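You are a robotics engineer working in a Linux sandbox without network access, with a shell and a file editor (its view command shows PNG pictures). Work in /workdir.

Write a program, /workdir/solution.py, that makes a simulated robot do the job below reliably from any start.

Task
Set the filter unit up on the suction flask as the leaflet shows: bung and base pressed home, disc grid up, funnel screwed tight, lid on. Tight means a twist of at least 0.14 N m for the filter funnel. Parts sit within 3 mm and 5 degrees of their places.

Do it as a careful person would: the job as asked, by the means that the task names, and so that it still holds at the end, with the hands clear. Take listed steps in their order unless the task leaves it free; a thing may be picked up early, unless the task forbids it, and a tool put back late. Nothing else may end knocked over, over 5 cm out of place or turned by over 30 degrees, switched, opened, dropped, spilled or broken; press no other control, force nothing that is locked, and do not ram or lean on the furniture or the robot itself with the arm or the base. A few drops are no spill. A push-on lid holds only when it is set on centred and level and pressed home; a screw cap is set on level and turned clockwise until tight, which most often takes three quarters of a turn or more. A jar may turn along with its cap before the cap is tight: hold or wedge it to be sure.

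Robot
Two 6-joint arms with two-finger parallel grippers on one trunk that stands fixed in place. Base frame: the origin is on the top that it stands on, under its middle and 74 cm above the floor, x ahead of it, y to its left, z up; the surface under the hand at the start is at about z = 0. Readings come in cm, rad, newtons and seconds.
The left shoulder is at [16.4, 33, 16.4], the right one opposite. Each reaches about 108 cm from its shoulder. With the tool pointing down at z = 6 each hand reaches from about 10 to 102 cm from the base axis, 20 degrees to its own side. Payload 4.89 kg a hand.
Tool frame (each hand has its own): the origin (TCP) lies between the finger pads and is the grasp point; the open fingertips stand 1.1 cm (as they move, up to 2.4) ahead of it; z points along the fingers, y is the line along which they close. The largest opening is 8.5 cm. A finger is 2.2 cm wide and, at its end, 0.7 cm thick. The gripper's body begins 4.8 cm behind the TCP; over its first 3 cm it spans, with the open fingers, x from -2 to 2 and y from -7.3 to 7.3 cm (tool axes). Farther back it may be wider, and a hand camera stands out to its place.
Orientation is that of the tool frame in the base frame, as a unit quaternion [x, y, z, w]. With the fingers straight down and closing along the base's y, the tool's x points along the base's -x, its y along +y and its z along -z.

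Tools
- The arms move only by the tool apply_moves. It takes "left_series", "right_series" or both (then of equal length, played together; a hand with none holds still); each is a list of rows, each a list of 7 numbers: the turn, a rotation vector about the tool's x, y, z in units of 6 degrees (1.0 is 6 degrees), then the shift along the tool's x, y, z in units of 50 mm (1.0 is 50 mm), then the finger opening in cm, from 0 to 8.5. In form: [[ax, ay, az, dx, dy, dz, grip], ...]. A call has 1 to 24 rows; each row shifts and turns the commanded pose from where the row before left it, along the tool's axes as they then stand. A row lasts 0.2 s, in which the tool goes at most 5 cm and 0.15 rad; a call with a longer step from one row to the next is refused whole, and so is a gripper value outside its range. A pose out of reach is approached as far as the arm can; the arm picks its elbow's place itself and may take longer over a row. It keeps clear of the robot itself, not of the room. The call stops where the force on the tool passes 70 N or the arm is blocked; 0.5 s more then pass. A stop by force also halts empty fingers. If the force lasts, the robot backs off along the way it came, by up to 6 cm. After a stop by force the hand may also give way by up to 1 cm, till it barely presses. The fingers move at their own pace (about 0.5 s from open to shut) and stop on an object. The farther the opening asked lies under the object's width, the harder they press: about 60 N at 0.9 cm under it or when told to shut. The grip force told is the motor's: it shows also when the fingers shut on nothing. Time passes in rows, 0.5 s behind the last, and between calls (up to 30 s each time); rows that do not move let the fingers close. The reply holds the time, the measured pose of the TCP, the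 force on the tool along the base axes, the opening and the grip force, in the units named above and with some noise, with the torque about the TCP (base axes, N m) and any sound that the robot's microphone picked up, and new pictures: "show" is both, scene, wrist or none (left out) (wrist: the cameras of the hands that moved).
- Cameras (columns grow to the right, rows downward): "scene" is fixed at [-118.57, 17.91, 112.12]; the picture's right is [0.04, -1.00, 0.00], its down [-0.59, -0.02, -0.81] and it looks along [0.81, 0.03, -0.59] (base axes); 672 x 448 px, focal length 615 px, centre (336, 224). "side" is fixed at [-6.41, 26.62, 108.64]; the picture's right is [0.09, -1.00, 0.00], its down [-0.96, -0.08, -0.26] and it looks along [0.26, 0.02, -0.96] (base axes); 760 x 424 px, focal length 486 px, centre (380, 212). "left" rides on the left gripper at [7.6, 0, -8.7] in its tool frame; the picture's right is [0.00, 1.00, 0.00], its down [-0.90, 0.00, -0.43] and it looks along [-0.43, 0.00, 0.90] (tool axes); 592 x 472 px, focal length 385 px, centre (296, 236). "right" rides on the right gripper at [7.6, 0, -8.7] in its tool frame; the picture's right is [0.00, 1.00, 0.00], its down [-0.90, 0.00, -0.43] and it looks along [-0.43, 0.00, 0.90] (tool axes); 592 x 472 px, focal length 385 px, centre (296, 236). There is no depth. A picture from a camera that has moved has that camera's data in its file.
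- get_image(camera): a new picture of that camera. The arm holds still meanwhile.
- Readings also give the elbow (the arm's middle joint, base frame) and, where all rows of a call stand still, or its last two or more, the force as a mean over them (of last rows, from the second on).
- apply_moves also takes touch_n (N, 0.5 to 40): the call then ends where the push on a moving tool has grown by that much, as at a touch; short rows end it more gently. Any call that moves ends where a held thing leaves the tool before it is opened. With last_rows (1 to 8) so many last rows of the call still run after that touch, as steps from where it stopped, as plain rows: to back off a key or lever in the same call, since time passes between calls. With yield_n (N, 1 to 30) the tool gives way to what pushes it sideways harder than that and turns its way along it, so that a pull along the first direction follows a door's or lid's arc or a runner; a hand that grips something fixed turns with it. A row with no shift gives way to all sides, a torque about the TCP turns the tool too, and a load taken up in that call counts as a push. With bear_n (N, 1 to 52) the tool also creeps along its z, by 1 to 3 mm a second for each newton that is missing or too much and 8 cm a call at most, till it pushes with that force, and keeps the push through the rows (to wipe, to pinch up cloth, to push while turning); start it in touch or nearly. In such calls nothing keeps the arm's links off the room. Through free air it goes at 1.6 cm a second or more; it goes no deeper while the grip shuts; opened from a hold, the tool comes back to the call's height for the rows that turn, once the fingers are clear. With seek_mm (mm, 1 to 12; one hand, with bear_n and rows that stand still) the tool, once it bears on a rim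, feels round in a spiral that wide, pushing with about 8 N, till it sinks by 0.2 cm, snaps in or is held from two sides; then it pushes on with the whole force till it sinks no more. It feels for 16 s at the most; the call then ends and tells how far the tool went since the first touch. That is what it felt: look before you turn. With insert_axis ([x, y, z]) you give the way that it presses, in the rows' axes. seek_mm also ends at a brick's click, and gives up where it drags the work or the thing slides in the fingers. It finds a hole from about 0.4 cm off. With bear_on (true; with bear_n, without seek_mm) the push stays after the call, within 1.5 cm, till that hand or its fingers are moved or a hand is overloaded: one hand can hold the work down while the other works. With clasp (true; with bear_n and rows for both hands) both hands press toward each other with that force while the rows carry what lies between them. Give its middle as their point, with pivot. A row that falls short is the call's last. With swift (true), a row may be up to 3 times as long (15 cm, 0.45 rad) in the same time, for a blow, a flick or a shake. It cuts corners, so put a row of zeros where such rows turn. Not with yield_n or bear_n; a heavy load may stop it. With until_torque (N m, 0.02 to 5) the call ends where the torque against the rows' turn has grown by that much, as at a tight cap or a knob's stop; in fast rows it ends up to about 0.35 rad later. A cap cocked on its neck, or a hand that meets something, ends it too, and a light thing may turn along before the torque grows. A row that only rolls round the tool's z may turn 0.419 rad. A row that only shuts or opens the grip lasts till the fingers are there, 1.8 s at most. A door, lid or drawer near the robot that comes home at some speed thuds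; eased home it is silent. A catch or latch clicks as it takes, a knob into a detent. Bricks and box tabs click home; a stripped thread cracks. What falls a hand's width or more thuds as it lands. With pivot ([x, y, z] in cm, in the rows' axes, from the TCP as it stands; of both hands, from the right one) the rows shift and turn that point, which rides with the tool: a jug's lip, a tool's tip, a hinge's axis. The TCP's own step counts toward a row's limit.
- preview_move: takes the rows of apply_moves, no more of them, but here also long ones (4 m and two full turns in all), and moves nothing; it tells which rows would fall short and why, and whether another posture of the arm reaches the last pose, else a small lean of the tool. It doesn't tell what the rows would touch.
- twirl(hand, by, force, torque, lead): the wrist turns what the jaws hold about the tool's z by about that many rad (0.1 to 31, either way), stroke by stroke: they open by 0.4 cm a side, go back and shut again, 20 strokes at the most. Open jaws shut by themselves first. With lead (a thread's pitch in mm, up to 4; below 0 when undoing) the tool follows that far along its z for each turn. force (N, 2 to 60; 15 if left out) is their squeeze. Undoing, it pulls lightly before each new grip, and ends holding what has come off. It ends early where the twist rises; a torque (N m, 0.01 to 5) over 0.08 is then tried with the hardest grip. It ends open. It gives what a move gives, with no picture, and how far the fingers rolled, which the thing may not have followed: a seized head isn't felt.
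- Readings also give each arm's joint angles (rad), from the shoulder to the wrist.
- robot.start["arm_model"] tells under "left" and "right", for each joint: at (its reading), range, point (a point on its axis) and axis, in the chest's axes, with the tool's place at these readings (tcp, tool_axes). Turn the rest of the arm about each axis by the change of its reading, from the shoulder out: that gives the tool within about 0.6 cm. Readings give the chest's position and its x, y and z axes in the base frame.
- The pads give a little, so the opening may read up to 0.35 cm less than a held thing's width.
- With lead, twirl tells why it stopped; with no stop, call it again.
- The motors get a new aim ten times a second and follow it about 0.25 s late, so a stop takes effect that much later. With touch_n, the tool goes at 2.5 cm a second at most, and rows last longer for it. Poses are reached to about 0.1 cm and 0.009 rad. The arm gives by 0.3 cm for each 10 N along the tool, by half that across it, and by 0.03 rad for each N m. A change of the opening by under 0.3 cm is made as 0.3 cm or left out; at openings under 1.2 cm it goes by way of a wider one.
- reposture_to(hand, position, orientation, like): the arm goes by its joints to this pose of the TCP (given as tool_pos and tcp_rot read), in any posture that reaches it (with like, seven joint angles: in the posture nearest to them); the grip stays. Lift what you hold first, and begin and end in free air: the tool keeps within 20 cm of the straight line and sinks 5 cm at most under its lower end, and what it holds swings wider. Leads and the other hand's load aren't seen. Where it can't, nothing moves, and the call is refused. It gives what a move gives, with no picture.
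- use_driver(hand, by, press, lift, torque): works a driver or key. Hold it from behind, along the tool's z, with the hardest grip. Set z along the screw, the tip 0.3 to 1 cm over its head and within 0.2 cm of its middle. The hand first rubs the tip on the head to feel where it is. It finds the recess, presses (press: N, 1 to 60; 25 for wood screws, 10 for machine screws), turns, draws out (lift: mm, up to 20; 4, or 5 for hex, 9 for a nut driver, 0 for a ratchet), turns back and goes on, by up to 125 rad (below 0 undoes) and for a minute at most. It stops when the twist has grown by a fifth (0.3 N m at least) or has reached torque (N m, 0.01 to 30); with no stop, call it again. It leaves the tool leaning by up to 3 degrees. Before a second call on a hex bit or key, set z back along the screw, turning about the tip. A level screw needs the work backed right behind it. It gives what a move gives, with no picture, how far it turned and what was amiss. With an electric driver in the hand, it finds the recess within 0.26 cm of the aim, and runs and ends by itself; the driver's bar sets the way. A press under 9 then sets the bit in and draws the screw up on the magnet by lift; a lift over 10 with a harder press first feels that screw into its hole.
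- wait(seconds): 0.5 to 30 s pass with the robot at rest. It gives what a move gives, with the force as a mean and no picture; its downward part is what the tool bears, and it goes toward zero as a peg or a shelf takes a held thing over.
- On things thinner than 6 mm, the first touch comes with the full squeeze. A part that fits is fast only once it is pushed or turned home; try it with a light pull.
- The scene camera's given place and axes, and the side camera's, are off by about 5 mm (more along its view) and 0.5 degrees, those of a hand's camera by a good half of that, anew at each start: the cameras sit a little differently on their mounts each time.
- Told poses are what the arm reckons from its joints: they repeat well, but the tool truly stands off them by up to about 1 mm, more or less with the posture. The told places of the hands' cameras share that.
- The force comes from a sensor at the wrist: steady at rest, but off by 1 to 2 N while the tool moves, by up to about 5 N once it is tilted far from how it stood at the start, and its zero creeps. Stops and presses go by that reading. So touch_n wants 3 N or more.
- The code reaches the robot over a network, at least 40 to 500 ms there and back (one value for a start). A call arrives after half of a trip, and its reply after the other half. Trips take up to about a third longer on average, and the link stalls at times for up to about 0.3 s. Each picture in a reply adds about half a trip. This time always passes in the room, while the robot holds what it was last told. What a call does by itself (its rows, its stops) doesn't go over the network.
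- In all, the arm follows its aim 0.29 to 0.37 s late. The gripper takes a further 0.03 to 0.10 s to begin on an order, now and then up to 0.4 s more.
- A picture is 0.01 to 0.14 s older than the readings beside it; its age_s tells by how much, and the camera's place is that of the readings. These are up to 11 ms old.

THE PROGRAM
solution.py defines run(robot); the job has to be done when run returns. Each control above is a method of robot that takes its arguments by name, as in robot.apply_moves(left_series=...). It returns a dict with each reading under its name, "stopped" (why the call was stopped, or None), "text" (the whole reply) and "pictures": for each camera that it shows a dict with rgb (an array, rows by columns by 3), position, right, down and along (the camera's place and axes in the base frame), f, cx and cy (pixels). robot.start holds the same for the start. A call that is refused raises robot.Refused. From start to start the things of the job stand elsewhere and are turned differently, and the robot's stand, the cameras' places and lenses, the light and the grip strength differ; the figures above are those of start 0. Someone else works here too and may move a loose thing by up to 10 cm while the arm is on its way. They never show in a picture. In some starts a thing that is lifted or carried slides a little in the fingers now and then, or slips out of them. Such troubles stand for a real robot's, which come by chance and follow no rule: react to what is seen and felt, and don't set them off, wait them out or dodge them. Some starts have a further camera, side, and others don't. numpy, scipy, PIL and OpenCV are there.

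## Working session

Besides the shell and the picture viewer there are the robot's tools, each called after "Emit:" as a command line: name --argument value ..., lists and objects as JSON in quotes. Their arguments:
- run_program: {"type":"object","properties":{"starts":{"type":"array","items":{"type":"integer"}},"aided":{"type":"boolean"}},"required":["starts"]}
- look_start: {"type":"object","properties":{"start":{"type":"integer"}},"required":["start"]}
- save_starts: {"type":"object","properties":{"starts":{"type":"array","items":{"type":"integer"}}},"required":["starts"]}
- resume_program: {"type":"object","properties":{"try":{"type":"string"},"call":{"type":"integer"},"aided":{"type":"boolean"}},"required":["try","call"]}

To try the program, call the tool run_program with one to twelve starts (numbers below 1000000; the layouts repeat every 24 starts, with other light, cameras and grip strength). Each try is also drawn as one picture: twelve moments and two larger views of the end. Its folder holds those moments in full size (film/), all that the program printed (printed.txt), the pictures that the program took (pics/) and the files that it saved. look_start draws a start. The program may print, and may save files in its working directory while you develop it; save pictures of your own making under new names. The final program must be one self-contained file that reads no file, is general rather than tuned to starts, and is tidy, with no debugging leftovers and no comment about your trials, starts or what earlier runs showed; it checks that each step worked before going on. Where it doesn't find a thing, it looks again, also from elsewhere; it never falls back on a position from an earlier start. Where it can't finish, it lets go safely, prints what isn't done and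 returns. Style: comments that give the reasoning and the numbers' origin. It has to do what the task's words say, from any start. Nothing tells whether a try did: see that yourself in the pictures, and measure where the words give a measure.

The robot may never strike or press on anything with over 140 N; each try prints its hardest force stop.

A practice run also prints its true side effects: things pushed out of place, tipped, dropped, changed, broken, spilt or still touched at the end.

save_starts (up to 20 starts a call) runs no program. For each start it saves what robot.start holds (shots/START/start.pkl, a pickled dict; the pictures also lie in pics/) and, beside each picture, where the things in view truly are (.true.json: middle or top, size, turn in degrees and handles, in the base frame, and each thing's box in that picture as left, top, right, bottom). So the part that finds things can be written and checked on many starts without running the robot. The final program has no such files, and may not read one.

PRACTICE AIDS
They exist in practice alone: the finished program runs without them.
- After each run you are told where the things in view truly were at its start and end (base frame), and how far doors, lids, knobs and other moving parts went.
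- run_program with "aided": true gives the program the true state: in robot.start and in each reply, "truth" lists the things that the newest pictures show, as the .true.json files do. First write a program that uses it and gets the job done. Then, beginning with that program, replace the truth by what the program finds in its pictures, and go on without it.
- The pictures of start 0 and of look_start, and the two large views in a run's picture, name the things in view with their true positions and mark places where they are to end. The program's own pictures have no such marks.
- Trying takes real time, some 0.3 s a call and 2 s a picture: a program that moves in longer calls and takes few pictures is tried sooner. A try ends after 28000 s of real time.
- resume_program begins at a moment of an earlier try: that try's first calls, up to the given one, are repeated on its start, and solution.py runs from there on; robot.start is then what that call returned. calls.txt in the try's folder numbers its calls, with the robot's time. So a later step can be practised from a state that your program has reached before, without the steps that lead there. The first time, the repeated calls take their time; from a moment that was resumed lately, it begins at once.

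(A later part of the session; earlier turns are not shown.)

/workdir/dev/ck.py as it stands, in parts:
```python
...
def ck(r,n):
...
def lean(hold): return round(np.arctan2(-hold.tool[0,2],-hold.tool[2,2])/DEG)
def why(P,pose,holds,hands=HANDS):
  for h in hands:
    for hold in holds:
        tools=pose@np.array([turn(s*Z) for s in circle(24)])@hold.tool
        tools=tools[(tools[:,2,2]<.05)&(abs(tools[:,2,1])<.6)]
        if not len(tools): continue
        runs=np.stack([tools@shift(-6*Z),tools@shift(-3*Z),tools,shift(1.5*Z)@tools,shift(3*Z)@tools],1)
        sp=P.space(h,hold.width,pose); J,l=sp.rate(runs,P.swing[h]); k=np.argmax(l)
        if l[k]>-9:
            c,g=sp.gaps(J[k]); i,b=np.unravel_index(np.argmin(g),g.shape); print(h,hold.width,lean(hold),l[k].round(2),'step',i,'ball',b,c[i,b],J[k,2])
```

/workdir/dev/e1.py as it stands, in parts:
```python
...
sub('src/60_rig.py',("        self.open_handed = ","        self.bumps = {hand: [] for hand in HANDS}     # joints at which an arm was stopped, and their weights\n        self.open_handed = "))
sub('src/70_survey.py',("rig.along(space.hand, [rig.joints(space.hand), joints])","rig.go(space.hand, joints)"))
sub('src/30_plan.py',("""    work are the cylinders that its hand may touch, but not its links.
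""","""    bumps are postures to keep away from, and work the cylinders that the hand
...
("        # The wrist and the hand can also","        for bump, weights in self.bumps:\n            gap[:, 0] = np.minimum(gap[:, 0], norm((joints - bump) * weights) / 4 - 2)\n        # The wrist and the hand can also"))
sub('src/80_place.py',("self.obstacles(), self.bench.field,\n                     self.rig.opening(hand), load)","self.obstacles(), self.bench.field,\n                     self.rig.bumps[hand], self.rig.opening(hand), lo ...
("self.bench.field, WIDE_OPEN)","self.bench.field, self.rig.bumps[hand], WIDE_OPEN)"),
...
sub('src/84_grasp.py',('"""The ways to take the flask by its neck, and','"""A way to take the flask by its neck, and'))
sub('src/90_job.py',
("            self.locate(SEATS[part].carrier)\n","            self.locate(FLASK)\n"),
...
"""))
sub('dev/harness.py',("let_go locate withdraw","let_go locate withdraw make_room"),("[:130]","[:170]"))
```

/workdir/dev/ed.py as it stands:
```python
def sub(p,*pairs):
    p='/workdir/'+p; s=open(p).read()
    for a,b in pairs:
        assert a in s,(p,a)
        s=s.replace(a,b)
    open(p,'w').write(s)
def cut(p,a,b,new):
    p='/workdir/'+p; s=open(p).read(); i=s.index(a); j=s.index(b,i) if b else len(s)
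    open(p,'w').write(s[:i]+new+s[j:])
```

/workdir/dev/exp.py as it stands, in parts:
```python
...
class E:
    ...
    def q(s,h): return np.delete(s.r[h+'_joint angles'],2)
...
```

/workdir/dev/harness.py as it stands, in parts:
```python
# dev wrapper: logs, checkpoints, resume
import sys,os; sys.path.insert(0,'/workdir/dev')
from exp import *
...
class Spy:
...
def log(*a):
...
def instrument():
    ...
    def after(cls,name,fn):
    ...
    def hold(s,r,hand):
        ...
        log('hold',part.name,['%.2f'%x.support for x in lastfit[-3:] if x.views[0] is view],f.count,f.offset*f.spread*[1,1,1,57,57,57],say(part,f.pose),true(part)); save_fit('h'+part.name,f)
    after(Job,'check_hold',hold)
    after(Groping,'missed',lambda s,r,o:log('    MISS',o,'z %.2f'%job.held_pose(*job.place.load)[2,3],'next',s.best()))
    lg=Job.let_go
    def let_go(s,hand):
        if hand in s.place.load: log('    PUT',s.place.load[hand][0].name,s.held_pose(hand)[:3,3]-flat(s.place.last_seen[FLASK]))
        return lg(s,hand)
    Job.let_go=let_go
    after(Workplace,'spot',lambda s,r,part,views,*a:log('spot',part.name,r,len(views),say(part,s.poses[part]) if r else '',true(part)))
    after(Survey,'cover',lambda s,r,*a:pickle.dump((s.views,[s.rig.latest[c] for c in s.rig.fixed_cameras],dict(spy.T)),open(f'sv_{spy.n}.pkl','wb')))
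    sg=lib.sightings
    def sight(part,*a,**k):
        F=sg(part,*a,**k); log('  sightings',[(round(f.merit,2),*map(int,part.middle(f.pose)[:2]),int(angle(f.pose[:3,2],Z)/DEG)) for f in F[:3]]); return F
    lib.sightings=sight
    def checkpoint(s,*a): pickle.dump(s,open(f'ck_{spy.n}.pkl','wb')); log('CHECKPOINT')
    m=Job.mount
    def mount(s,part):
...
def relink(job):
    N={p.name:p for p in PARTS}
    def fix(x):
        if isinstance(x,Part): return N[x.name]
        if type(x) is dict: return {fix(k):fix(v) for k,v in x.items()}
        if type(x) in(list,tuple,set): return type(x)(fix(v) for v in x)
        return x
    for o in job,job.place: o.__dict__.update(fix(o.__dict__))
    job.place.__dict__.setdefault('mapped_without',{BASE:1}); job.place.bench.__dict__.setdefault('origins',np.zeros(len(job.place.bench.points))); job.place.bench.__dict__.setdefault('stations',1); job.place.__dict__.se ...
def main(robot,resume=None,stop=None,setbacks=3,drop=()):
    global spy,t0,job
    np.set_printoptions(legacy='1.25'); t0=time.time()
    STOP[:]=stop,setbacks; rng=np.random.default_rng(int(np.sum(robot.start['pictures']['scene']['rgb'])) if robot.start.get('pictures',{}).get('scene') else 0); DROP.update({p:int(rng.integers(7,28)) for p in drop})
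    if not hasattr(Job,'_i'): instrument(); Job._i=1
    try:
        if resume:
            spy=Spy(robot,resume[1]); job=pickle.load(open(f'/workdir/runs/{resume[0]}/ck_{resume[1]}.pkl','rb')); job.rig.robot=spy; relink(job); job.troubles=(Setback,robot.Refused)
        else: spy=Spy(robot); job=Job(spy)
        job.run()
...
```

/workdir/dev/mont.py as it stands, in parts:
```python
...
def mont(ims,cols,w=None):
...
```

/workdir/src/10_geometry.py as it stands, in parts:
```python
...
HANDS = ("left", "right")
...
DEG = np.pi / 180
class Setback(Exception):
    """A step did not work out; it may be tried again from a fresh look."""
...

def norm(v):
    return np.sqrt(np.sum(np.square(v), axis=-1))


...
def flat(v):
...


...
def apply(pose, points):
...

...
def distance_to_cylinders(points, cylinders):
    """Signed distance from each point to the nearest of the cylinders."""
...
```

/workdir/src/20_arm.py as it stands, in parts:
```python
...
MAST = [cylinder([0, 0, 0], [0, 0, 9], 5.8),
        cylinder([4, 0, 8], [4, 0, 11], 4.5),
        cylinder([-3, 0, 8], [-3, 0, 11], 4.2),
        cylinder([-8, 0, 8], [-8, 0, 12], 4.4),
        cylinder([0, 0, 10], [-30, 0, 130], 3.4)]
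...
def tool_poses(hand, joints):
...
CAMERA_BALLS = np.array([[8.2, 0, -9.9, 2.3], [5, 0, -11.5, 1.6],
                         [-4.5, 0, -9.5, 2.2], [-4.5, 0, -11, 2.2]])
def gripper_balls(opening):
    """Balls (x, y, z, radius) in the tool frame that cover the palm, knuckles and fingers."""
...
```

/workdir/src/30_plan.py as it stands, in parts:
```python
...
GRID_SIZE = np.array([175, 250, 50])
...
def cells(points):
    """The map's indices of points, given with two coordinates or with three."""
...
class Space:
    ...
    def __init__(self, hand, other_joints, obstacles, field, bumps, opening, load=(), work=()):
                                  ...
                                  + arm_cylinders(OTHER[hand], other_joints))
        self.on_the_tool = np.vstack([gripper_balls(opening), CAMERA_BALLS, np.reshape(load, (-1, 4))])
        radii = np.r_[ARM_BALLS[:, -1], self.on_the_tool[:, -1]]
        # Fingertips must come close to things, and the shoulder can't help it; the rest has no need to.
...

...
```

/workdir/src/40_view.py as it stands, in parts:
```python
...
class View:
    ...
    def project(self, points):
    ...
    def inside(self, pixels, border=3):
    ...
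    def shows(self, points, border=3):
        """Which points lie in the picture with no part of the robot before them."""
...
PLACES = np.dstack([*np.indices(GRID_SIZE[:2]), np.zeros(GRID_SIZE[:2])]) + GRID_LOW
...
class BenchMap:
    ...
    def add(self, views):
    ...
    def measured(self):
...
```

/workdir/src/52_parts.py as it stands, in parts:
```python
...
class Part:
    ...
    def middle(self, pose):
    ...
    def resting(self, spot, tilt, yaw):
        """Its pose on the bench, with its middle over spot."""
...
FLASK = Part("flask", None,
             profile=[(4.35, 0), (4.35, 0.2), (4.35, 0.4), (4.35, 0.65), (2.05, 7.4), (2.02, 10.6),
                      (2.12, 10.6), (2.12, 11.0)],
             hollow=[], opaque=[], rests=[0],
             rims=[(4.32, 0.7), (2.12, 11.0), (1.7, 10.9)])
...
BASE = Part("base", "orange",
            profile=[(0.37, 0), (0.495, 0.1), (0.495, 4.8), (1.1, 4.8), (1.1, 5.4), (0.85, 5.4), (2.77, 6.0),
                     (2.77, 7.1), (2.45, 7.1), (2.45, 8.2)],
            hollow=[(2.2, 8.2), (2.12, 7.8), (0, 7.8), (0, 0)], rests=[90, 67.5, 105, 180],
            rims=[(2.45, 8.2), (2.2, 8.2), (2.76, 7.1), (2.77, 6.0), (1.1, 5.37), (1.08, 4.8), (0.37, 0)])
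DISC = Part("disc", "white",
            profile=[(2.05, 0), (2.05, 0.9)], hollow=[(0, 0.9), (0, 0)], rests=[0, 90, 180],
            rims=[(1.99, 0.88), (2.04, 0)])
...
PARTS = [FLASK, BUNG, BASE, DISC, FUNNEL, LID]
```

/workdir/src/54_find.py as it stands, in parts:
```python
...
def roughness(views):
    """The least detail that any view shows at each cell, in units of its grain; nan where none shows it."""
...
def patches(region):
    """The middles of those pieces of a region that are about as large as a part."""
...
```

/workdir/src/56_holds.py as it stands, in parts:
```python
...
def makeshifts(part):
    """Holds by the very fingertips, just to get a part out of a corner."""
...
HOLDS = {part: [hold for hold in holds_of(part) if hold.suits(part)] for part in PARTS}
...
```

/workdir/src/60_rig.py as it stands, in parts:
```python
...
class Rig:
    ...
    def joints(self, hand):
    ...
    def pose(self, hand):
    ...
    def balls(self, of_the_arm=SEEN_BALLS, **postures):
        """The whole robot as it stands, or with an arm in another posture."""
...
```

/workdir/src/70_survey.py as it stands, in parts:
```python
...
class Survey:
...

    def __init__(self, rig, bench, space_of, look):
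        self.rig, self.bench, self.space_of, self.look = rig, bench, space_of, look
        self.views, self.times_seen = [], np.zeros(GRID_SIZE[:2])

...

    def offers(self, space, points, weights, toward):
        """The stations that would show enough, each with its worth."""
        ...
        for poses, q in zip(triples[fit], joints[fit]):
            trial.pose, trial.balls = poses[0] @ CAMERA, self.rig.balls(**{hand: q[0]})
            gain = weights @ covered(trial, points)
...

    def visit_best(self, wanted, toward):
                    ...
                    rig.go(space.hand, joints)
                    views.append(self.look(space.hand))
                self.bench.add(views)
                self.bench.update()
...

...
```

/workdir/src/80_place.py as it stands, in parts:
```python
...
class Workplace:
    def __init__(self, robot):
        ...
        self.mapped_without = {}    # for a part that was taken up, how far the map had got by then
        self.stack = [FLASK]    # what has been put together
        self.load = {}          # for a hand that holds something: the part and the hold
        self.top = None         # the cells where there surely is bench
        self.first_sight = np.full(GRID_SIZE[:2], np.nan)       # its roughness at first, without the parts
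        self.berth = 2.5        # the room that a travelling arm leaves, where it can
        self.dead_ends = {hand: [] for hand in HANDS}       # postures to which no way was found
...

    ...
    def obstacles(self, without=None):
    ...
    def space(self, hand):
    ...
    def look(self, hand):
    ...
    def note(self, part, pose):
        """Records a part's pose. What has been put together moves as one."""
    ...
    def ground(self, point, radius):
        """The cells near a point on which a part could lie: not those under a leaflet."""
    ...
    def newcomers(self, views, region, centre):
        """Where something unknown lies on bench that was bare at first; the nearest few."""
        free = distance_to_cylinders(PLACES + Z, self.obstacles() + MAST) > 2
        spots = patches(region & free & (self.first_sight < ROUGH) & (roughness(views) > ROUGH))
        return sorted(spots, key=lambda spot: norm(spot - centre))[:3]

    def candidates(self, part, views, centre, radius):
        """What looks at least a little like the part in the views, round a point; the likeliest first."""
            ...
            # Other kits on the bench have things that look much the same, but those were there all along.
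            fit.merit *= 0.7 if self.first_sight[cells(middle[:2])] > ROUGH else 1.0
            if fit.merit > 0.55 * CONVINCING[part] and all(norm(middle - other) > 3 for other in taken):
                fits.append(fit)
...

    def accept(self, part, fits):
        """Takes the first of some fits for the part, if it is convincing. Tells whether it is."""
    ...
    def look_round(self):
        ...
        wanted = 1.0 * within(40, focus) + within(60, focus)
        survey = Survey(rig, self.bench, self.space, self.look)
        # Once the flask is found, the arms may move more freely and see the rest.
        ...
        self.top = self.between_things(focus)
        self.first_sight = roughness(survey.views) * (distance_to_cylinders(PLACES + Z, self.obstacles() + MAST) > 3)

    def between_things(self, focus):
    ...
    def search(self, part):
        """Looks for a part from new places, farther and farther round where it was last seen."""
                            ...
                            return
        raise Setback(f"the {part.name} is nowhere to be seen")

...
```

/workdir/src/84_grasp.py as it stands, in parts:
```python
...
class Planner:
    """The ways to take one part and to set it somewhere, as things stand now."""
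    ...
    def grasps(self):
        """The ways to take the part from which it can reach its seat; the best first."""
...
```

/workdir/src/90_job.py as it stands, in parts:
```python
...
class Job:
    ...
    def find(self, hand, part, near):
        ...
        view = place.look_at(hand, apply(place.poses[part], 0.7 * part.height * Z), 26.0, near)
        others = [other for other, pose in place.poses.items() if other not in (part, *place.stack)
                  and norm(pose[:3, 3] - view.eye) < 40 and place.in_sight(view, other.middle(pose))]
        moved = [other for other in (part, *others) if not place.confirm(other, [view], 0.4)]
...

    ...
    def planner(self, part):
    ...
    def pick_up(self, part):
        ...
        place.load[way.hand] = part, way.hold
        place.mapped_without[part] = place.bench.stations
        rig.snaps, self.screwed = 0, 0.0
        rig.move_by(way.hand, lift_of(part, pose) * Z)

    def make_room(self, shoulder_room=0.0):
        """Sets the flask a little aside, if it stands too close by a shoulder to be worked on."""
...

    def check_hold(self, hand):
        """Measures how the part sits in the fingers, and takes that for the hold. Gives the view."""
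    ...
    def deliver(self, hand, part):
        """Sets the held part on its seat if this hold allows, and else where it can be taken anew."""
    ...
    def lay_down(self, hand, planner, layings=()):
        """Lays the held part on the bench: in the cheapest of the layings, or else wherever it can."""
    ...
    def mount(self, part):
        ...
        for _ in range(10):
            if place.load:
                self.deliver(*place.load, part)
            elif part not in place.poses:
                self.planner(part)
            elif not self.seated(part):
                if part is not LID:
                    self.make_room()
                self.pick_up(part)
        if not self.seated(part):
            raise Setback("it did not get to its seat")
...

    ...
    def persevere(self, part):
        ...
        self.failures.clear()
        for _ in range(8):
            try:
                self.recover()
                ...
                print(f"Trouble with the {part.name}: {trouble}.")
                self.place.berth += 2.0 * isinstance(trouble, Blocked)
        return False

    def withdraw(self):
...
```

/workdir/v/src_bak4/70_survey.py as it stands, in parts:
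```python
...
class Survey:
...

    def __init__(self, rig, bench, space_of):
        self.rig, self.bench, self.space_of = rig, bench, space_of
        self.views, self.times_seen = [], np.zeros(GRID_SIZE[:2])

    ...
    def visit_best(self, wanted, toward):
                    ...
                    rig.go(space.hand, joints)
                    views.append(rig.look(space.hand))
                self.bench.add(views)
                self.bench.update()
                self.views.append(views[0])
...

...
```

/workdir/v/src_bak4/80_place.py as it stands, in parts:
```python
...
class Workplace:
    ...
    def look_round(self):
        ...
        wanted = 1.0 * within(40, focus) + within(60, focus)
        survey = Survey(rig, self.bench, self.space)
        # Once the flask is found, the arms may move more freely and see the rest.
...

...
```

```bash
cd /workdir; cat > /tmp/e.py <<'E'
import sys; sys.path.insert(0,'/workdir/dev')
from ed import *
sub('src/80_place.py',
('self.space, self.look)','self.space)'),
('''            fit.merit *= 0.7 if self.first_sight[cells(middle[:2])] > ROUGH else 1.0
''','''            if part in self.handled and self.first_sight[cells(middle[:2])] > ROUGH:
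                fit.merit *= 0.7
'''),
('''        self.stack = [FLASK]    # what has been put together
''','''        self.handled = set()    # the parts that have been taken up
        self.stack = [FLASK]    # what has been put together
'''),
('''raise Setback(f"the {part.name} is nowhere to be seen")''','''raise Missing(f"the {part.name} is nowhere to be seen")'''))
sub('src/10_geometry.py',('''def norm(v):''','''class Missing(Setback):
    """The whole bench was searched in vain."""


def norm(v):'''))
sub('src/30_plan.py',('''        self.on_the_tool = np.vstack([gripper_balls(opening), CAMERA_BALLS, np.reshape(load, (-1, 4))])
''','''        self.load = np.reshape(load, (-1, 4))
        self.on_the_tool = np.vstack([gripper_balls(opening), CAMERA_BALLS, self.load])
'''))
sub('src/70_survey.py',
('''    def __init__(self, rig, bench, space_of, look):
        self.rig, self.bench, self.space_of, self.look = rig, bench, space_of, look''','''    def __init__(self, rig, bench, space_of):
        self.rig, self.bench, self.space_of = rig, bench, space_of'''),
('''                    views.append(self.look(space.hand))
''','''                    views.append(rig.look(space.hand))
                    views[-1].balls = self.in_the_picture(space, rig.joints(space.hand))
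'''),
('self.rig.balls(**{hand: q[0]})','self.in_the_picture(space, q[0])'),
('''    def offers(self''','''    def in_the_picture(self, space, joints):
        """The balls of the robot and of its load, with one arm in that posture."""
        load = apply(tool_poses(space.hand, joints)[0], space.load[:, :3])
        return np.vstack([self.rig.balls(**{space.hand: joints}), np.c_[load, space.load[:, 3] + 0.5]])

    def offers(self'''))
sub('src/90_job.py',
('''        others = [other for other, pose in place.poses.items() if other not in (part, *place.stack)
                  and norm(''','''        others = [other for other, pose in place.poses.items() if other not in (part, *place.stack) and not place.load
                  and norm('''),
('''        place.mapped_without[part] = place.bench.stations
''','''        place.mapped_without[part] = place.bench.stations
        place.handled.add(part)
        self.out_of_reach.discard(part)
'''),
('''    def make_room(self''','''    def hindrance(self, part):
        """A loose part that lies close by one that could not be taken, or None."""
        place = self.place
        return next((other for other in place.poses if other not in (*place.stack, *self.out_of_reach)
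                     and part in self.out_of_reach and norm(place.last_seen[other] - place.last_seen[part]) < 10), None)

    def make_room(self'''),
('''            if place.load:
                self.deliver(*place.load, part)
''','''            if place.load:
                (hand, (held, _)), = place.load.items()
                if held is part:
                    self.deliver(hand, part)
                else:
                    self.check_hold(hand)
                    self.lay_down(hand, self.planner(held))
'''),
('''                self.pick_up(part)
''','''                self.pick_up(self.hindrance(part) or part)
'''),
('''        for _ in range(8):
            try:''','''        patience = 12
        while patience > 0:
            try:'''),
('''                self.place.berth += 2.0 * isinstance(trouble, Blocked)
''','''                self.place.berth += 2.0 * isinstance(trouble, Blocked)
                patience -= 5 if isinstance(trouble, Missing) else 1
'''))
sub('dev/harness.py',
("job.place.__dict__.setdefault('mapped_without',{BASE:1});","job.place.__dict__.setdefault('mapped_without',{BASE:1}); job.place.__dict__.setdefault('handled',set(PARTS[1:len(job.place.stack)+1])); job.place.__dict__.setdefault('first_sight',np.full(GRID_SIZE[:2],np.nan));"),
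("F=sg(part,*a,**k);","F=sorted(sg(part,*a,**k),key=lambda f:-f.merit);"),
("    after(Workplace,'spot',lambda s,r,part,views,*a:log('spot',part.name,r,len(views),","    after(Workplace,'accept',lambda s,r,part,views,*a:log('spot',part.name,r,len(views),"),
("job.rig.robot=spy; relink(job);","job.rig.robot=spy; relink(job); first_sight(job,resume[0]);"),
("def main(robot","""def first_sight(job,run):
    import glob,re
    if np.isfinite(job.place.first_sight).any() or job.place.top is None: return
    n=sorted(int(re.search(r'ck_(\\d+)',f)[1]) for f in glob.glob(f'/workdir/runs/{run}/ck_*'))[1]
    j=pickle.load(open(f'/workdir/runs/{run}/ck_{n}.pkl','rb')); relink(j)
    V=[v for h in HANDS for v in j.rig.open_handed[h][2::3]]
    job.place.first_sight=roughness(V)*(distance_to_cylinders(PLACES+Z,j.place.obstacles()+MAST)>3)
def main(robot"""))
sub('dev/ck.py',('P.space(h,hold.width,pose)','P.space(h,hold.width,pose,3)'))
E
python3 /tmp/e.py; grep -n "sightings\|\.spot(" dev/*.py; sed -n 1,75p src/50_fit.py; grep -n "def mount_of" -A45 src/50_fit.py
cat > solution.py <<'E'
import sys; sys.path.insert(0,'/workdir/dev')
import harness
def run(robot): harness.main(robot,setbacks=4,resume=('044_start37',210),stop='funnel')
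E
```

```text
dev/e1.py:64:("""            if self.spot(part, survey.views, radius + 5):
dev/e1.py:67:            if any(self.spot(sought, survey.views, radius + 5)
dev/harness.py:85:    sg=lib.sightings
dev/harness.py:87:        F=sorted(sg(part,*a,**k),key=lambda f:-f.merit); log('  sightings',[(round(f.merit,2),*map(int,part.middle(f.pose)[:2]),int(angle(f.pose[:3,2],Z)/DEG)) for f in F[:3]]); return F
dev/harness.py:88:    lib.sightings=sight
dev/t_find.py:21:        F=sightings(p,S['stations'],region,H); P=true_pose(p.name,T)
# ---------------------------------------------------------------------------
# Fitting the outline of a known shape to the edges in pictures.
# ---------------------------------------------------------------------------

class Solid:
    """A solid of revolution, given in (radius, height).

    rims are the circles that show as edges, walls the lines whose silhouettes
    do, and sections the polygons that can't be seen through.
    """

    GRAIN = 0.02

    def __init__(self, rims, walls, sections):
        self.rims, self.walls = np.array(rims, float), np.array(walls, float)
        self.sections = [np.array(section, float) for section in sections]
        mask = np.zeros((int(27 / self.GRAIN), int(5 / self.GRAIN)), np.uint8)
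        for section in self.sections:
            cv2.fillPoly(mask, [np.rint((section + [0, 1]) / self.GRAIN).astype(np.int32)], 1)
        self.mask = cv2.erode(mask, np.ones((5, 5), np.uint8)) > 0      # no rim hides itself

    @classmethod
    def stacked(cls, solids, heights):
        pairs = [(solid, np.array([0, z])) for solid, z in zip(solids, heights)]
        return cls(np.vstack([s.rims + up for s, up in pairs]),
                   np.vstack([s.walls + up for s, up in pairs]),
                   [section + up for s, up in pairs for section in s.sections])

    def hides(self, points, eye):
        # Each ray is followed for 21 cm from where it comes near, in steps that begin short for thin walls.
        toward = unit(eye - points)
        near = points + toward * np.maximum(np.sum((4 * Z - points) * toward, 1) - 10, 0)[:, None]
        ray = near[:, None] + toward[:, None] * np.arange(0.08, 4.6, 0.04)[:, None] ** 2
        rows = np.clip(np.rint((ray[..., 2] + 1) / self.GRAIN), 0, len(self.mask) - 1)
        columns = np.minimum(np.rint(norm(ray[..., :2]) / self.GRAIN), self.mask.shape[1] - 1)
        return self.mask[rows.astype(int), columns.astype(int)].any(1)

    def outline(self, eye):
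        """Points on the edges that show from eye, and the edges' directions there."""
        spacing = np.clip(norm(eye) / 70, 0.25, 0.5)
        points, tangents = [], []
        for r, z in self.rims:
            out = np.array([heading(a) for a in circle(int(2 * np.pi * r / spacing) + 1)])
            points.append(r * out + z * Z)
            tangents.append(np.cross(Z, out))
        for (r0, z0), (r1, z1) in self.walls:
            cosine = (r0 + (r1 - r0) / (z1 - z0) * (eye[2] - z0)) / max(norm(eye[:2]), 1e-3)
            for side in (-1, 1) if abs(cosine) < 0.97 else ():
                out = heading(np.arctan2(eye[1], eye[0]) + side * np.arccos(cosine))
                edge = straight_edge(r0 * out + z0 * Z, r1 * out + z1 * Z, spacing * 0.7)
                points.append(edge[0])
                tangents.append(edge[1])
        points, tangents = np.vstack(points), np.vstack(tangents)
        shown = ~self.hides(points, eye)
        return points[shown], tangents[shown]


def straight_edge(a, b, spacing):
    count = int(norm(b - a) / spacing) + 1
    return a + np.outer((np.arange(count) + 0.5) / count, b - a), np.tile(unit(b - a), (count, 1))


class Fingers:
    """The edges of both pads and their carriers that the hand's own camera sees."""

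    # x, then y from the pad's face, then z from the tip.
    EDGES = np.array([[[-1.1, 0, -3.4], [-1.1, 0, -0.6]],
                      [[-0.6, 0, 0], [0.6, 0, 0]],
                      [[0.92, 0.1, -0.11], [0.92, 0.6, -0.11]],
                      [[1.1, 0.65, -3.6], [1.1, 0.65, -1.0]],
                      [[1.1, 0.135, -3.6], [1.1, 0.135, -0.6]],
                      [[1.1, 0.2, -3.75], [1.1, 0.6, -3.75]]])

    def __init__(self, opening):
        self.tip = np.array([0, opening / 2, fingertip(opening)])
202:def mount_of(views, opening):
203-    """Where a hand camera truly sits in the frame that it is told to have, by its own fingers."""
204-    # The fingers keep their place in the picture, so the mean washes out all else.
205-    mean = View(views[0].name, np.mean([view.rgb for view in views], 0), CAMERA,
206-                views[0].focal, views[0].centre, np.zeros((0, 4)))
207-    fit = Fit(Fingers(opening), np.eye(4), CAMERA, [0.3] * 3 + [0.3 * DEG] * 3, [mean], samples=6000)
208-    return inv(CAMERA) @ inv(fit.pose) @ CAMERA, fit.support
```

Emit:
resume_program --try "044_start37" --call 210 --aided true

```text
start 37: the program ran to its end; ended at 1545 s after 566 calls; force stops 0; side effects: none; picture: runs/047_start37/film.png
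truly, at the start (base frame, cm): suction flask middle [37.0, -44.4, 5.5], turned 44.0 degrees; filter disc middle [23.5, -28.3, 0.5], turned 132.0 degrees; funnel lid middle [34.0, -26.7, 1.3], turned 43.0 degrees; silicone bung middle [52.8, -43.4, 1.4], turned 22.0 degrees; filter base middle [21.3, -40.1, 2.8], turned -20.0 degrees; filter funnel middle [14.7, -52.8, 2.8], turned -138.0 degrees; filter leaflet middle [57.9, -19.3, 13.3], turned -42.0 degrees
truly, at the end (base frame, cm): suction flask middle [37.3, -44.4, 5.5], turned 45.0 degrees; filter disc middle [5.5, -4.9, 2.1], turned 138.0 degrees; funnel lid middle [34.0, -26.7, 1.3], turned 43.0 degrees; silicone bung middle [37.1, -44.5, 11.1], turned 15.0 degrees; filter base middle [37.1, -44.5, 11.7], turned 19.0 degrees; filter funnel middle [14.7, -52.8, 2.8], turned -138.0 degrees
Trouble with the disc: the disc is nowhere to be seen.
Trouble with the disc: the disc is nowhere to be seen.
Trouble with the disc: the disc is nowhere to be seen.
Not done: disc, funnel, lid
stack 3 calls 776 real 1049 cpu 278
```

```bash
cd /workdir; head -40 runs/047_start37/log.txt | cut -c1-220; ls runs/047_start37 | grep sv_; cat dev/crops.py; cat > /tmp/a.py <<'E'
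import sys; sys.path.insert(0,'/workdir/dev')
from ck import *
import glob,re
r='047_start37'
F=sorted(glob.glob(f'/workdir/runs/{r}/sv_*'),key=lambda f:int(re.search(r'sv_(\d+)',f)[1]))
V,fx,T=pickle.load(open(F[2],'rb'))
p=np.array([5.5,-4.9,2.1]); out=[]
for v in V+fx:
    q=v.project(p[None])
    if v.inside(q,30)[0]:
        x,y=q[0].astype(int); im=cv2.resize(v.rgb[max(0,y-40):y+40,max(0,x-40):x+40,::-1],(240,240)); cv2.putText(im,f'{v.name} {v.shows(p[None])[0]} {norm(v.eye-p):.0f}',(3,15),0,.5,(0,255,255)); out.append(im)
def img(l):
    im=cv2.applyColorMap(np.uint8(np.clip(np.log2(np.clip(np.nan_to_num(l),1,999))*32,0,255)),cv2.COLORMAP_JET); im[np.isnan(l)]=90; im[l<8]=255
    return cv2.resize(im[30:110,80:160],None,fx=3,fy=3,interpolation=0)
j=ck(r,210)
out+=[img(j.place.first_sight),img(roughness(V))]
cv2.imwrite('/workdir/v/m1.png',mont(out,5))
E
python3 /tmp/a.py
```

```text
[210 1s] CHECKPOINT
[210 1s] locate disc
[215 7s] lose disc
[215 7s] inspect False disc 2 s0.64 n95 [ 37.16 -44.54  15.57] tilt 8.2 z 15.13 TRUE [5.5, -4.9, 2.1] y138.0 t90 z-0.6
[215 7s] search disc
[232 37s]   sightings [(0.49, 47, -22, 90), (0.37, 39, -48, 90), (0.36, 34, -24, 88)]
[232 37s] spot disc False 1  TRUE [5.5, -4.9, 2.1] y138.0 t90 z-0.6
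[238 51s]   sightings [(0.39, 48, -22, 90), (0.34, 41, -17, 90), (0.34, 52, -26, 89)]
[238 52s] spot disc False 0  TRUE [5.5, -4.9, 2.1] y138.0 t90 z-0.6
[284 125s]   sightings [(0.76, -2, -49, 88), (0.44, 56, -28, 89), (0.39, 38, -9, 90)]
[289 137s]   sightings [(0.46, 0, -43, 90), (0.19, 1, -46, 90), (0.18, -6, -43, 90)]
[289 137s] spot disc False 1  TRUE [5.5, -4.9, 2.1] y138.0 t90 z-0.6
[295 150s]   sightings [(0.41, 38, -9, 89), (0.34, 37, -10, 91), (0.24, 40, -6, 91)]
[295 150s] spot disc False 1  TRUE [5.5, -4.9, 2.1] y138.0 t90 z-0.6
[299 160s]   sightings [(0.32, 65, -38, 90), (0.29, 65, -31, 88), (0.27, 62, -36, 88)]
[299 160s] spot disc False 0  TRUE [5.5, -4.9, 2.1] y138.0 t90 z-0.6
[389 321s]   sightings [(0.63, 113, -80, 90), (0.56, 88, -98, 180), (0.48, -38, 7, 89)]
[392 335s]   sightings [(0.41, 113, -80, 91), (0.33, 110, -83, 88), (0.26, 108, -75, 91)]
[392 335s] spot disc False 1  TRUE [5.5, -4.9, 2.1] y138.0 t90 z-0.6
[400 350s]   sightings [(0.56, 88, -98, 180), (0.26, 84, -93, 90), (0.13, 81, -95, 90)]
[400 350s] spot disc False 1  TRUE [5.5, -4.9, 2.1] y138.0 t90 z-0.6
[403 360s]   sightings [(0.45, 5, -5, 89), (0.28, 3, -1, 88)]
[403 360s] spot disc False 1  TRUE [5.5, -4.9, 2.1] y138.0 t90 z-0.6
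[403 360s] SETBACK Missing('the disc is nowhere to be seen')
[403 360s] CHECKPOINT
[403 360s] locate disc
[408 370s] lose disc
[408 370s] inspect False disc 2 s0.58 n108 [ 37.37 -45.04  15.59] tilt 4.3 z 15.14 TRUE [5.5, -4.9, 2.1] y138.0 t90 z-0.6
[408 370s] search disc
[427 403s]   sightings [(0.52, 57, -27, 89), (0.37, 33, -27, 0), (0.35, 62, -31, 91)]
[432 417s]   sightings [(0.48, 55, -29, 89), (0.43, 50, -24, 90), (0.27, 57, -20, 91)]
[432 417s] spot disc False 1  TRUE [5.5, -4.9, 2.1] y138.0 t90 z-0.6
[480 501s]   sightings [(0.44, -2, -48, 88), (0.43, 56, -27, 91), (0.4, 37, -11, 90)]
[488 523s]   sightings [(0.3, 0, -47, 90), (0.2, 0, -42, 90), (0.17, -4, -52, 90)]
[488 523s] spot disc False 0  TRUE [5.5, -4.9, 2.1] y138.0 t90 z-0.6
[494 537s]   sightings [(0.41, 74, -32, 90), (0.26, 66, -32, 91), (0.25, 68, -38, 89)]
[494 538s] spot disc False 0  TRUE [5.5, -4.9, 2.1] y138.0 t90 z-0.6
[584 701s]   sightings [(0.53, 88, -98, 180), (0.48, -38, 6, 88), (0.45, 114, -79, 89)]
[589 715s]   sightings [(0.47, 88, -98, 180), (0.26, 81, -93, 90), (0.17, 88, -92, 180)]
[589 716s] spot disc False 1  TRUE [5.5, -4.9, 2.1] y138.0 t90 z-0.6
sv_232.pkl
sv_284.pkl
sv_389.pkl
sv_427.pkl
sv_480.pkl
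sv_584.pkl
sv_621.pkl
sv_665.pkl
sv_755.pkl
# crops of a run's pictures round a point
import sys,json,glob,numpy as np,cv2
from mont import mont
run,lo,hi=sys.argv[1],int(sys.argv[2]),int(sys.argv[3]); p=np.array(list(map(float,sys.argv[4:7]))); out=[]
for f in sorted(glob.glob(f'/workdir/runs/{run}/pics/*.json')):
    n=int(f.split('/')[-1].split('_')[0])
    if not lo<=n<=hi or 'true' in f: continue
    c=json.load(open(f)); d=p-c['position']; z=d@c['along']
    if z<5: continue
    u,v=c['cx']+c['f']*(d@c['right'])/z,c['cy']+c['f']*(d@c['down'])/z
    im=cv2.imread(f[:-4]+'png')
    if not(10<u<im.shape[1]-10 and 10<v<im.shape[0]-10): continue
    r=int(8*c['f']/z); cr=cv2.resize(cv2.getRectSubPix(im,(2*r,2*r),(u,v)),(200,200),interpolation=cv2.INTER_CUBIC); cv2.putText(cr,f.split('/')[-1][:5],(2,12),0,.45,(0,255,255)); out.append(cr)
k=max(1,len(out)//12); out=out[::k][:12]
cv2.imwrite(sys.argv[7],mont(out,6)); print(len(out))
```

View /workdir/v/m1.png

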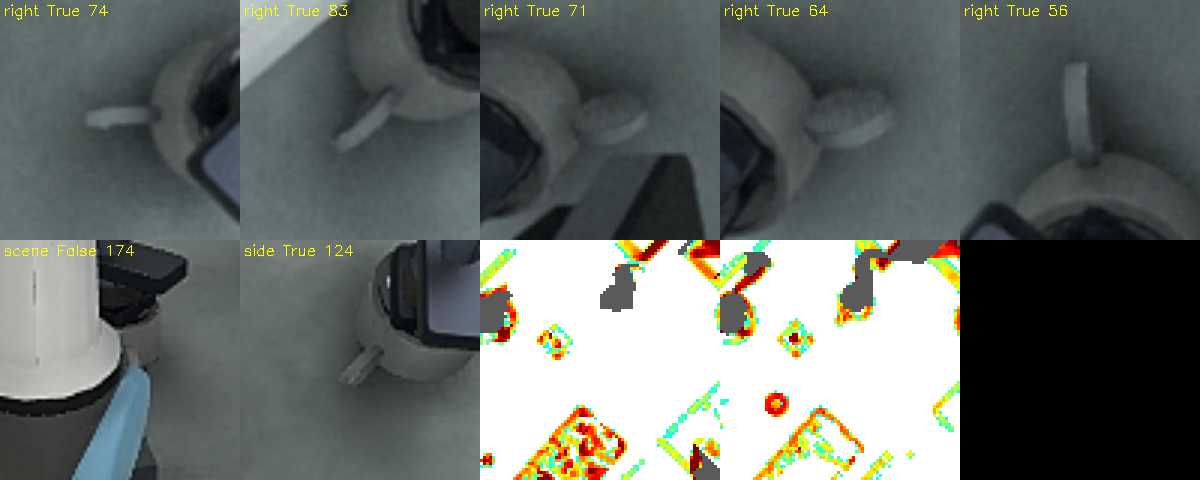

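```bash
cd /workdir; cat > /tmp/e.py <<'E'
import sys; sys.path.insert(0,'/workdir/dev')
from ed import *
sub('src/80_place.py',
('''        self.first_sight = np.full(GRID_SIZE[:2], np.nan)       # its roughness at first, without the parts
''','''        # Those where other things stood at first, and those that were seen to be without any.
        self.cluttered = self.bare = np.zeros(GRID_SIZE[:2], bool)
'''),
('''        spots = patches(region & free & (self.first_sight < ROUGH) & (roughness(views) > ROUGH))
''','''        spots = patches(region & free & self.bare & (roughness(views) > ROUGH))
'''),
('''            if part in self.handled and self.first_sight[cells(middle[:2])] > ROUGH:
                fit.merit *= 0.7
''','''            if part in self.handled and self.cluttered[cells(middle[:2])]:
                fit.merit *= 0.7
            elif len(views) > 1 and any(norm(flat(middle) - hint) < 2 for hint in hints):
                fit.merit *= 1.4
'''),
('''        self.first_sight = roughness(survey.views) * (distance_to_cylinders(PLACES + Z, self.obstacles() + MAST) > 3)
''','''        rough = roughness(survey.views)
        things = (rough > ROUGH) | (self.bench.measured() > 2)
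        things &= distance_to_cylinders(PLACES + Z, self.obstacles() + MAST) > 3
        self.cluttered = ndimage.grey_closing(things, 7)
        self.bare = (rough > 0) & ~self.cluttered
'''))
cut('src/50_fit.py','    @classmethod\n    def stacked','    def hides','')
sub('src/50_fit.py',('''        self.sections = [np.array(section, float) for section in sections]
''',''),('for section in self.sections:','for section in sections:'),('np.rint((section + [0, 1]) / self.GRAIN)','np.rint(np.add(section, [0, 1]) / self.GRAIN)'))
sub('dev/harness.py',
("job.place.__dict__.setdefault('first_sight',np.full(GRID_SIZE[:2],np.nan));","[job.place.__dict__.setdefault(k,np.zeros(GRID_SIZE[:2],bool)) for k in('bare','cluttered')];"),
("np.isfinite(job.place.first_sight).any()","job.place.bare.any()"),
("    job.place.first_sight=roughness(V)*(distance_to_cylinders(PLACES+Z,j.place.obstacles()+MAST)>3)","    r=roughness(V); t=((r>ROUGH)|(j.place.bench.measured()>2))&(distance_to_cylinders(PLACES+Z,j.place.obstacles()+MAST)>3); job.place.cluttered=ndimage.grey_closing(t,7); job.place.bare=(r>0)&~job.place.cluttered"))
E
python3 /tmp/e.py; grep -n "sections" src/*.py dev/*.py | grep -v "^dev/e[0-9]"; grep -n "MAST\b\|HEAD_ROOM" src/20_arm.py; cat > /tmp/a.py <<'E'
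import sys; sys.path.insert(0,'/workdir/dev')
from ck import *
import glob,re
r='047_start37'
j=ck(r,403); harness.first_sight(j,'044_start37'); pl=j.place
for n,rad in (232,27),(284,50),(389,105),(427,27),(480,50),(584,105):
    V,fx,T=pickle.load(open(f'/workdir/runs/{r}/sv_{n}.pkl','rb'))
    c=ck(r,210).place.last_seen[DISC]
    print(n,pl.newcomers(V,pl.ground(c,rad),c),[(round(f.merit,2),DISC.middle(f.pose),f.pose[:3,2]) for f in pl.candidates(DISC,V,c,rad)])
im=np.uint8(pl.bare*255+pl.cluttered*100); cv2.imwrite('/workdir/v/m1.png',cv2.resize(im,None,fx=4,fy=4,interpolation=0))
for yaw in 48,228:
    pl.note(DISC,DISC.resting(np.array([5.5,-4.9,0]),90*DEG,yaw*DEG)); pl.accept(DISC,[])
    P=Planner(pl,DISC,[]); W=P.grasps(); print([(w.hand,w.hold.width,lean(w.hold),w.cost) for w in W[:3]])
why(P,pl.poses[DISC],HOLDS[DISC]+makeshifts(DISC),['right'])
E
python3 /tmp/a.py
```

```text
src/50_fit.py:9:    do, and sections the polygons that can't be seen through.
src/50_fit.py:14:    def __init__(self, rims, walls, sections):
src/50_fit.py:17:        for section in sections:
23:MAST = [cylinder([0, 0, 0], [0, 0, 9], 5.8),
28:HEAD_ROOM = [cylinder([-12, 0, 58], [-30, 0, 130], 11.5)]    # what preview_move keeps free round the pole's top
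232 [array([ 37.42, -52.58,   0.  ])] [(np.float64(0.34), array([ 47.52, -22.73,   2.01]), array([-0.65, -0.76, -0.01]))]
284 [array([ -8.  , -33.63,   0.  ]), array([-11., -45.,   0.]), array([69. , -7.5,  0. ])] []
389 [array([ -8.48, -33.13,   0.  ]), array([ 6.88, -5.88,  0.  ]), array([69.64, -6.86,  0.  ])] [(np.float64(0.63), array([113.79, -80.  ,   2.05]), array([ 0.99,  0.16, -0.01])), (np.float64(0.56), array([ 88.86, -98.07,   0.42]), array([ 0.,  0., -1.])), (np.float64(0.47), array([ 5.67, -5.22,  2.01]), array([-0.7 , -0.71, -0.01])), (np.float64(0.43), array([70.06, -8.  ,  2.03]), array([-0.75, -0.66,  0.02])), (np.float64(0.34), array([ 97.9 , -98.98,   2.03]), array([ 0.92, -0.4 ,  0.01])), (np.float64(0.33), array([-38.78,   7.16,   1.99]), array([ 0.7 , -0.71,  0.  ]))]
427 [] [(np.float64(0.36), array([ 57.23, -27.43,   2.13]), array([ 0.34, -0.94,  0.01]))]
480 [array([ -2.88, -50.12,   0.  ]), array([ 36.95, -87.77,   0.  ]), array([68.2, -7.7,  0. ])] [(np.float64(0.35), array([ 36.42, -88.13,   2.05]), array([-0.68, -0.73, -0.02]))]
584 [array([ 35., -86.,   0.]), array([ 7., -6.,  0.]), array([51.12, 11.12,  0.  ])] [(np.float64(0.49), array([ 5.75, -5.32,  2.14]), array([-0.84, -0.54,  0.  ])), (np.float64(0.53), array([ 88.9 , -98.08,   0.42]), array([ 0.,  0., -1.])), (np.float64(0.46), array([50.33, 11.89,  1.99]), array([-0.7 , -0.71,  0.01])), (np.float64(0.45), array([114.28, -79.44,   1.98]), array([0.95, 0.3 , 0.01])), (np.float64(0.34), array([ 77.66, -24.19,   2.01]), array([ 0.63,  0.78, -0.01])), (np.float64(0.36), array([ 97.69, -99.35,   2.1 ]), array([ 0.98, -0.22, -0.01])), (np.float64(0.34), array([-38.73,   6.96,   2.  ]), array([ 0.7 , -0.72,  0.02]))]
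[('right', np.float64(0.9), 0, np.float64(2.5929531975597877)), ('right', np.float64(0.9), 0, np.float64(2.6281950372552485))]
[('right', np.float64(0.9), 0, np.float64(2.5929531975597877)), ('right', np.float64(0.9), 0, np.float64(2.6281950372552485))]
right 4.1 -165 -2.33 step 2 ball 76 [14.74  3.82  0.27] [1.1  0.79 1.63 1.07 1.44 0.57]
right 4.1 -150 -2.69 step 4 ball 71 [ 3.74 -1.41  4.53] [1.12 0.61 1.77 1.32 1.46 0.36]
right 4.1 -135 -3.44 step 3 ball 61 [ 7.32  0.96 10.04] [ 0.9   0.39  2.08  1.63  1.16 -0.35]
right 4.1 -120 -3.32 step 2 ball 61 [5.5  0.85 8.84] [ 0.98  0.21  2.21  1.92  1.27 -0.01]
right 4.1 -105 -3.14 step 2 ball 61 [ 6.17 -1.87 10.34] [ 0.82  0.06  2.47  2.21  1.07 -0.17]
right 4.1 -90 -2.73 step 2 ball 61 [ 4.32 -4.24 10.7 ] [ 0.79 -0.08  2.69  2.58  1.05 -0.06]
right 4.1 -75 -2.69 step 2 ball 68 [ 0.55 -4.61  7.49] [ 1.08 -0.05  2.77  3.04  1.39  0.31]
right 4.1 -60 -3.99 step 2 ball 62 [-0.03 -3.34  6.33] [1.43 0.17 2.74 3.36 1.86 0.53]
right 4.1 -45 -3.51 step 2 ball 62 [-1.27 -3.61  4.15] [1.7  0.47 2.68 3.59 2.29 0.59]
right 4.1 -30 -2.7 step 4 ball 65 [ 1.82 -3.55  4.53] [1.79 0.86 2.66 4.21 2.46 0.45]
right 4.1 -15 -8.58 step 2 ball 35 [-12.28 -27.71  -3.08] [ 1.86  1.18  2.48  4.71  2.67 -0.07]
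right 4.1 30 -2.7 step 4 ball 56 [ 1.82 -3.55  4.53] [ 1.79  0.86  2.66  4.21  2.46 -2.69]
right 4.1 45 -3.51 step 2 ball 53 [-1.27 -3.61  4.15] [ 1.7   0.47  2.68  3.59  2.29 -2.56]
right 4.1 60 -3.99 step 2 ball 53 [-0.03 -3.34  6.33] [ 1.43  0.17  2.74  3.36  1.86 -2.61]
right 4.1 75 -2.69 step 2 ball 47 [ 0.55 -4.61  7.49] [ 1.08 -0.05  2.77  3.04  1.39 -2.83]
right 4.1 90 -3.89 step 2 ball 45 [ 0.92 -1.18 11.68] [ 1.22 -0.    2.47  2.47  1.57 -2.76]
right 4.1 105 -3.14 step 2 ball 46 [ 6.17 -1.87 10.34] [0.82 0.06 2.47 2.21 1.07 2.97]
right 4.1 120 -3.87 step 2 ball 46 [ 6.9  -0.42  9.6 ] [0.85 0.22 2.27 1.9  1.11 2.88]
right 4.1 135 -3.44 step 3 ball 46 [ 7.32  0.96 10.04] [0.9  0.39 2.08 1.63 1.16 2.8 ]
right 4.1 150 -2.69 step 4 ball 50 [ 3.74 -1.41  4.53] [ 1.12  0.61  1.77  1.32  1.46 -2.78]
right 4.1 165 -5.45 step 2 ball 74 [16.93  3.66 -2.74] [ 1.1   0.79  1.63  1.07  1.44 -2.57]
right 4.1 180 -4.44 step 0 ball 76 [15.68  9.77 -1.85] [ 1.05  0.9   1.57  0.9   1.36 -0.52]
right 4.1 -175 -4.19 step 2 ball 76 [11.44  4.85 -1.59] [ 1.04  0.85  1.64  0.99  1.33 -0.51]
right 4.1 -165 -2.75 step 3 ball 68 [4.34 1.49 2.16] [1.11 0.78 1.65 1.09 1.44 0.57]
right 4.1 -155 -3.0 step 4 ball 61 [5.91 2.62 8.52] [ 1.01  0.61  1.83  1.31  1.3  -0.16]
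right 4.1 -145 -3.37 step 3 ball 68 [3.84 0.96 6.31] [1.07 0.51 1.89 1.46 1.38 0.13]
right 4.1 -135 -3.43 step 3 ball 61 [5.55 1.46 8.95] [ 0.99  0.37  2.06  1.65  1.28 -0.08]
right 4.1 -125 -3.55 step 2 ball 61 [ 6.47 -0.44  9.07] [ 0.87  0.27  2.22  1.82  1.13 -0.29]
right 4.1 -115 -3.37 step 2 ball 61 [ 4.69 -0.08  8.9 ] [0.98 0.15 2.29 2.03 1.27 0.02]
right 4.1 -105 -3.39 step 2 ball 61 [ 5.6  -2.28 10.09] [ 0.82  0.05  2.49  2.23  1.07 -0.17]
right 4.1 -95 -3.11 step 2 ball 61 [ 4.99 -3.2  10.36] [ 0.8  -0.03  2.62  2.47  1.05 -0.09]
right 4.1 -85 -2.72 step 2 ball 35 [  4.45 -24.48  23.41] [ 0.79 -0.09  2.78  2.76  1.05 -0.  ]
right 4.1 -75 -2.88 step 2 ball 62 [ 1.77 -3.33  7.66] [ 1.09 -0.03  2.77  3.06  1.39  0.31]
right 4.1 -65 -4.29 step 2 ball 62 [ 0.28 -3.    6.24] [1.39 0.11 2.71 3.2  1.79 0.51]
right 4.1 -55 -3.81 step 2 ball 62 [-0.19 -3.52  5.87] [1.48 0.3  2.77 3.58 1.92 0.55]
right 4.1 -45 -3.63 step 2 ball 62 [-1.12 -3.53  3.95] [1.69 0.48 2.68 3.61 2.28 0.58]
right 4.1 -35 -3.08 step 2 ball 62 [-1.37 -4.03  3.38] [1.75 0.74 2.68 4.02 2.4  0.51]
right 4.1 -25 -3.42 step 2 ball 74 [ -3.08 -16.8   -0.7 ] [1.85 0.96 2.58 4.23 2.65 0.25]
right 4.1 -15 -8.7 step 2 ball 35 [-12.17 -27.49  -3.2 ] [ 1.85  1.18  2.48  4.71  2.67 -0.08]
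right 4.1 25 -2.62 step 2 ball 53 [-1.52 -4.46  1.29] [ 1.85  0.96  2.58  4.23  2.65 -2.89]
right 4.1 35 -3.08 step 2 ball 53 [-1.37 -4.03  3.38] [ 1.75  0.74  2.68  4.02  2.4  -2.64]
right 4.1 45 -3.63 step 2 ball 53 [-1.12 -3.53  3.95] [ 1.69  0.48  2.68  3.61  2.28 -2.56]
right 4.1 55 -3.81 step 2 ball 53 [-0.19 -3.52  5.87] [ 1.48  0.3   2.77  3.58  1.92 -2.6 ]
right 4.1 65 -4.29 step 2 ball 53 [ 0.28 -3.    6.24] [ 1.39  0.11  2.71  3.2   1.79 -2.63]
right 4.1 75 -2.88 step 2 ball 53 [ 1.77 -3.33  7.66] [ 1.09 -0.03  2.77  3.06  1.39 -2.83]
right 4.1 85 -2.93 step 2 ball 47 [ 1.08 -4.07  7.61] [ 1.04 -0.08  2.67  2.73  1.33 -2.91]
right 4.1 95 -4.11 step 2 ball 53 [ 2.77 -0.24  6.42] [ 1.19  0.04  2.41  2.37  1.54 -2.79]
right 4.1 105 -3.39 step 2 ball 46 [ 5.6  -2.28 10.09] [0.82 0.05 2.49 2.23 1.07 2.97]
right 4.1 115 -3.82 step 2 ball 46 [ 6.1  -1.35  9.65] [0.84 0.15 2.35 2.02 1.1  2.91]
right 4.1 125 -3.55 step 2 ball 46 [ 6.47 -0.44  9.07] [0.87 0.27 2.22 1.82 1.13 2.85]
right 4.1 135 -3.62 step 3 ball 46 [6.7  0.43 9.85] [0.9  0.38 2.1  1.64 1.16 2.8 ]
right 4.1 145 -3.51 step 3 ball 46 [6.77 1.22 9.03] [0.93 0.5  1.97 1.47 1.2  2.75]
right 4.1 155 -3.67 step 4 ball 46 [6.69 1.92 9.63] [0.97 0.62 1.86 1.3  1.24 2.71]
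right 4.1 165 -5.52 step 2 ball 74 [16.36  2.97 -2.8 ] [ 1.11  0.78  1.65  1.09  1.44 -2.57]
right 4.1 175 -7.47 step 2 ball 74 [10.57  6.6  -4.76] [1.04 0.85 1.64 0.99 1.33 2.64]
right 0.9 0 0.11 step 4 ball 51 [ 7.67 -4.09  7.9 ] [ 0.77 -0.14  2.68  2.5   1.05 -1.65]
right 0.9 0 0.11 step 4 ball 72 [ 7.67 -4.09  7.9 ] [ 0.77 -0.14  2.68  2.5   1.05  1.49]
```

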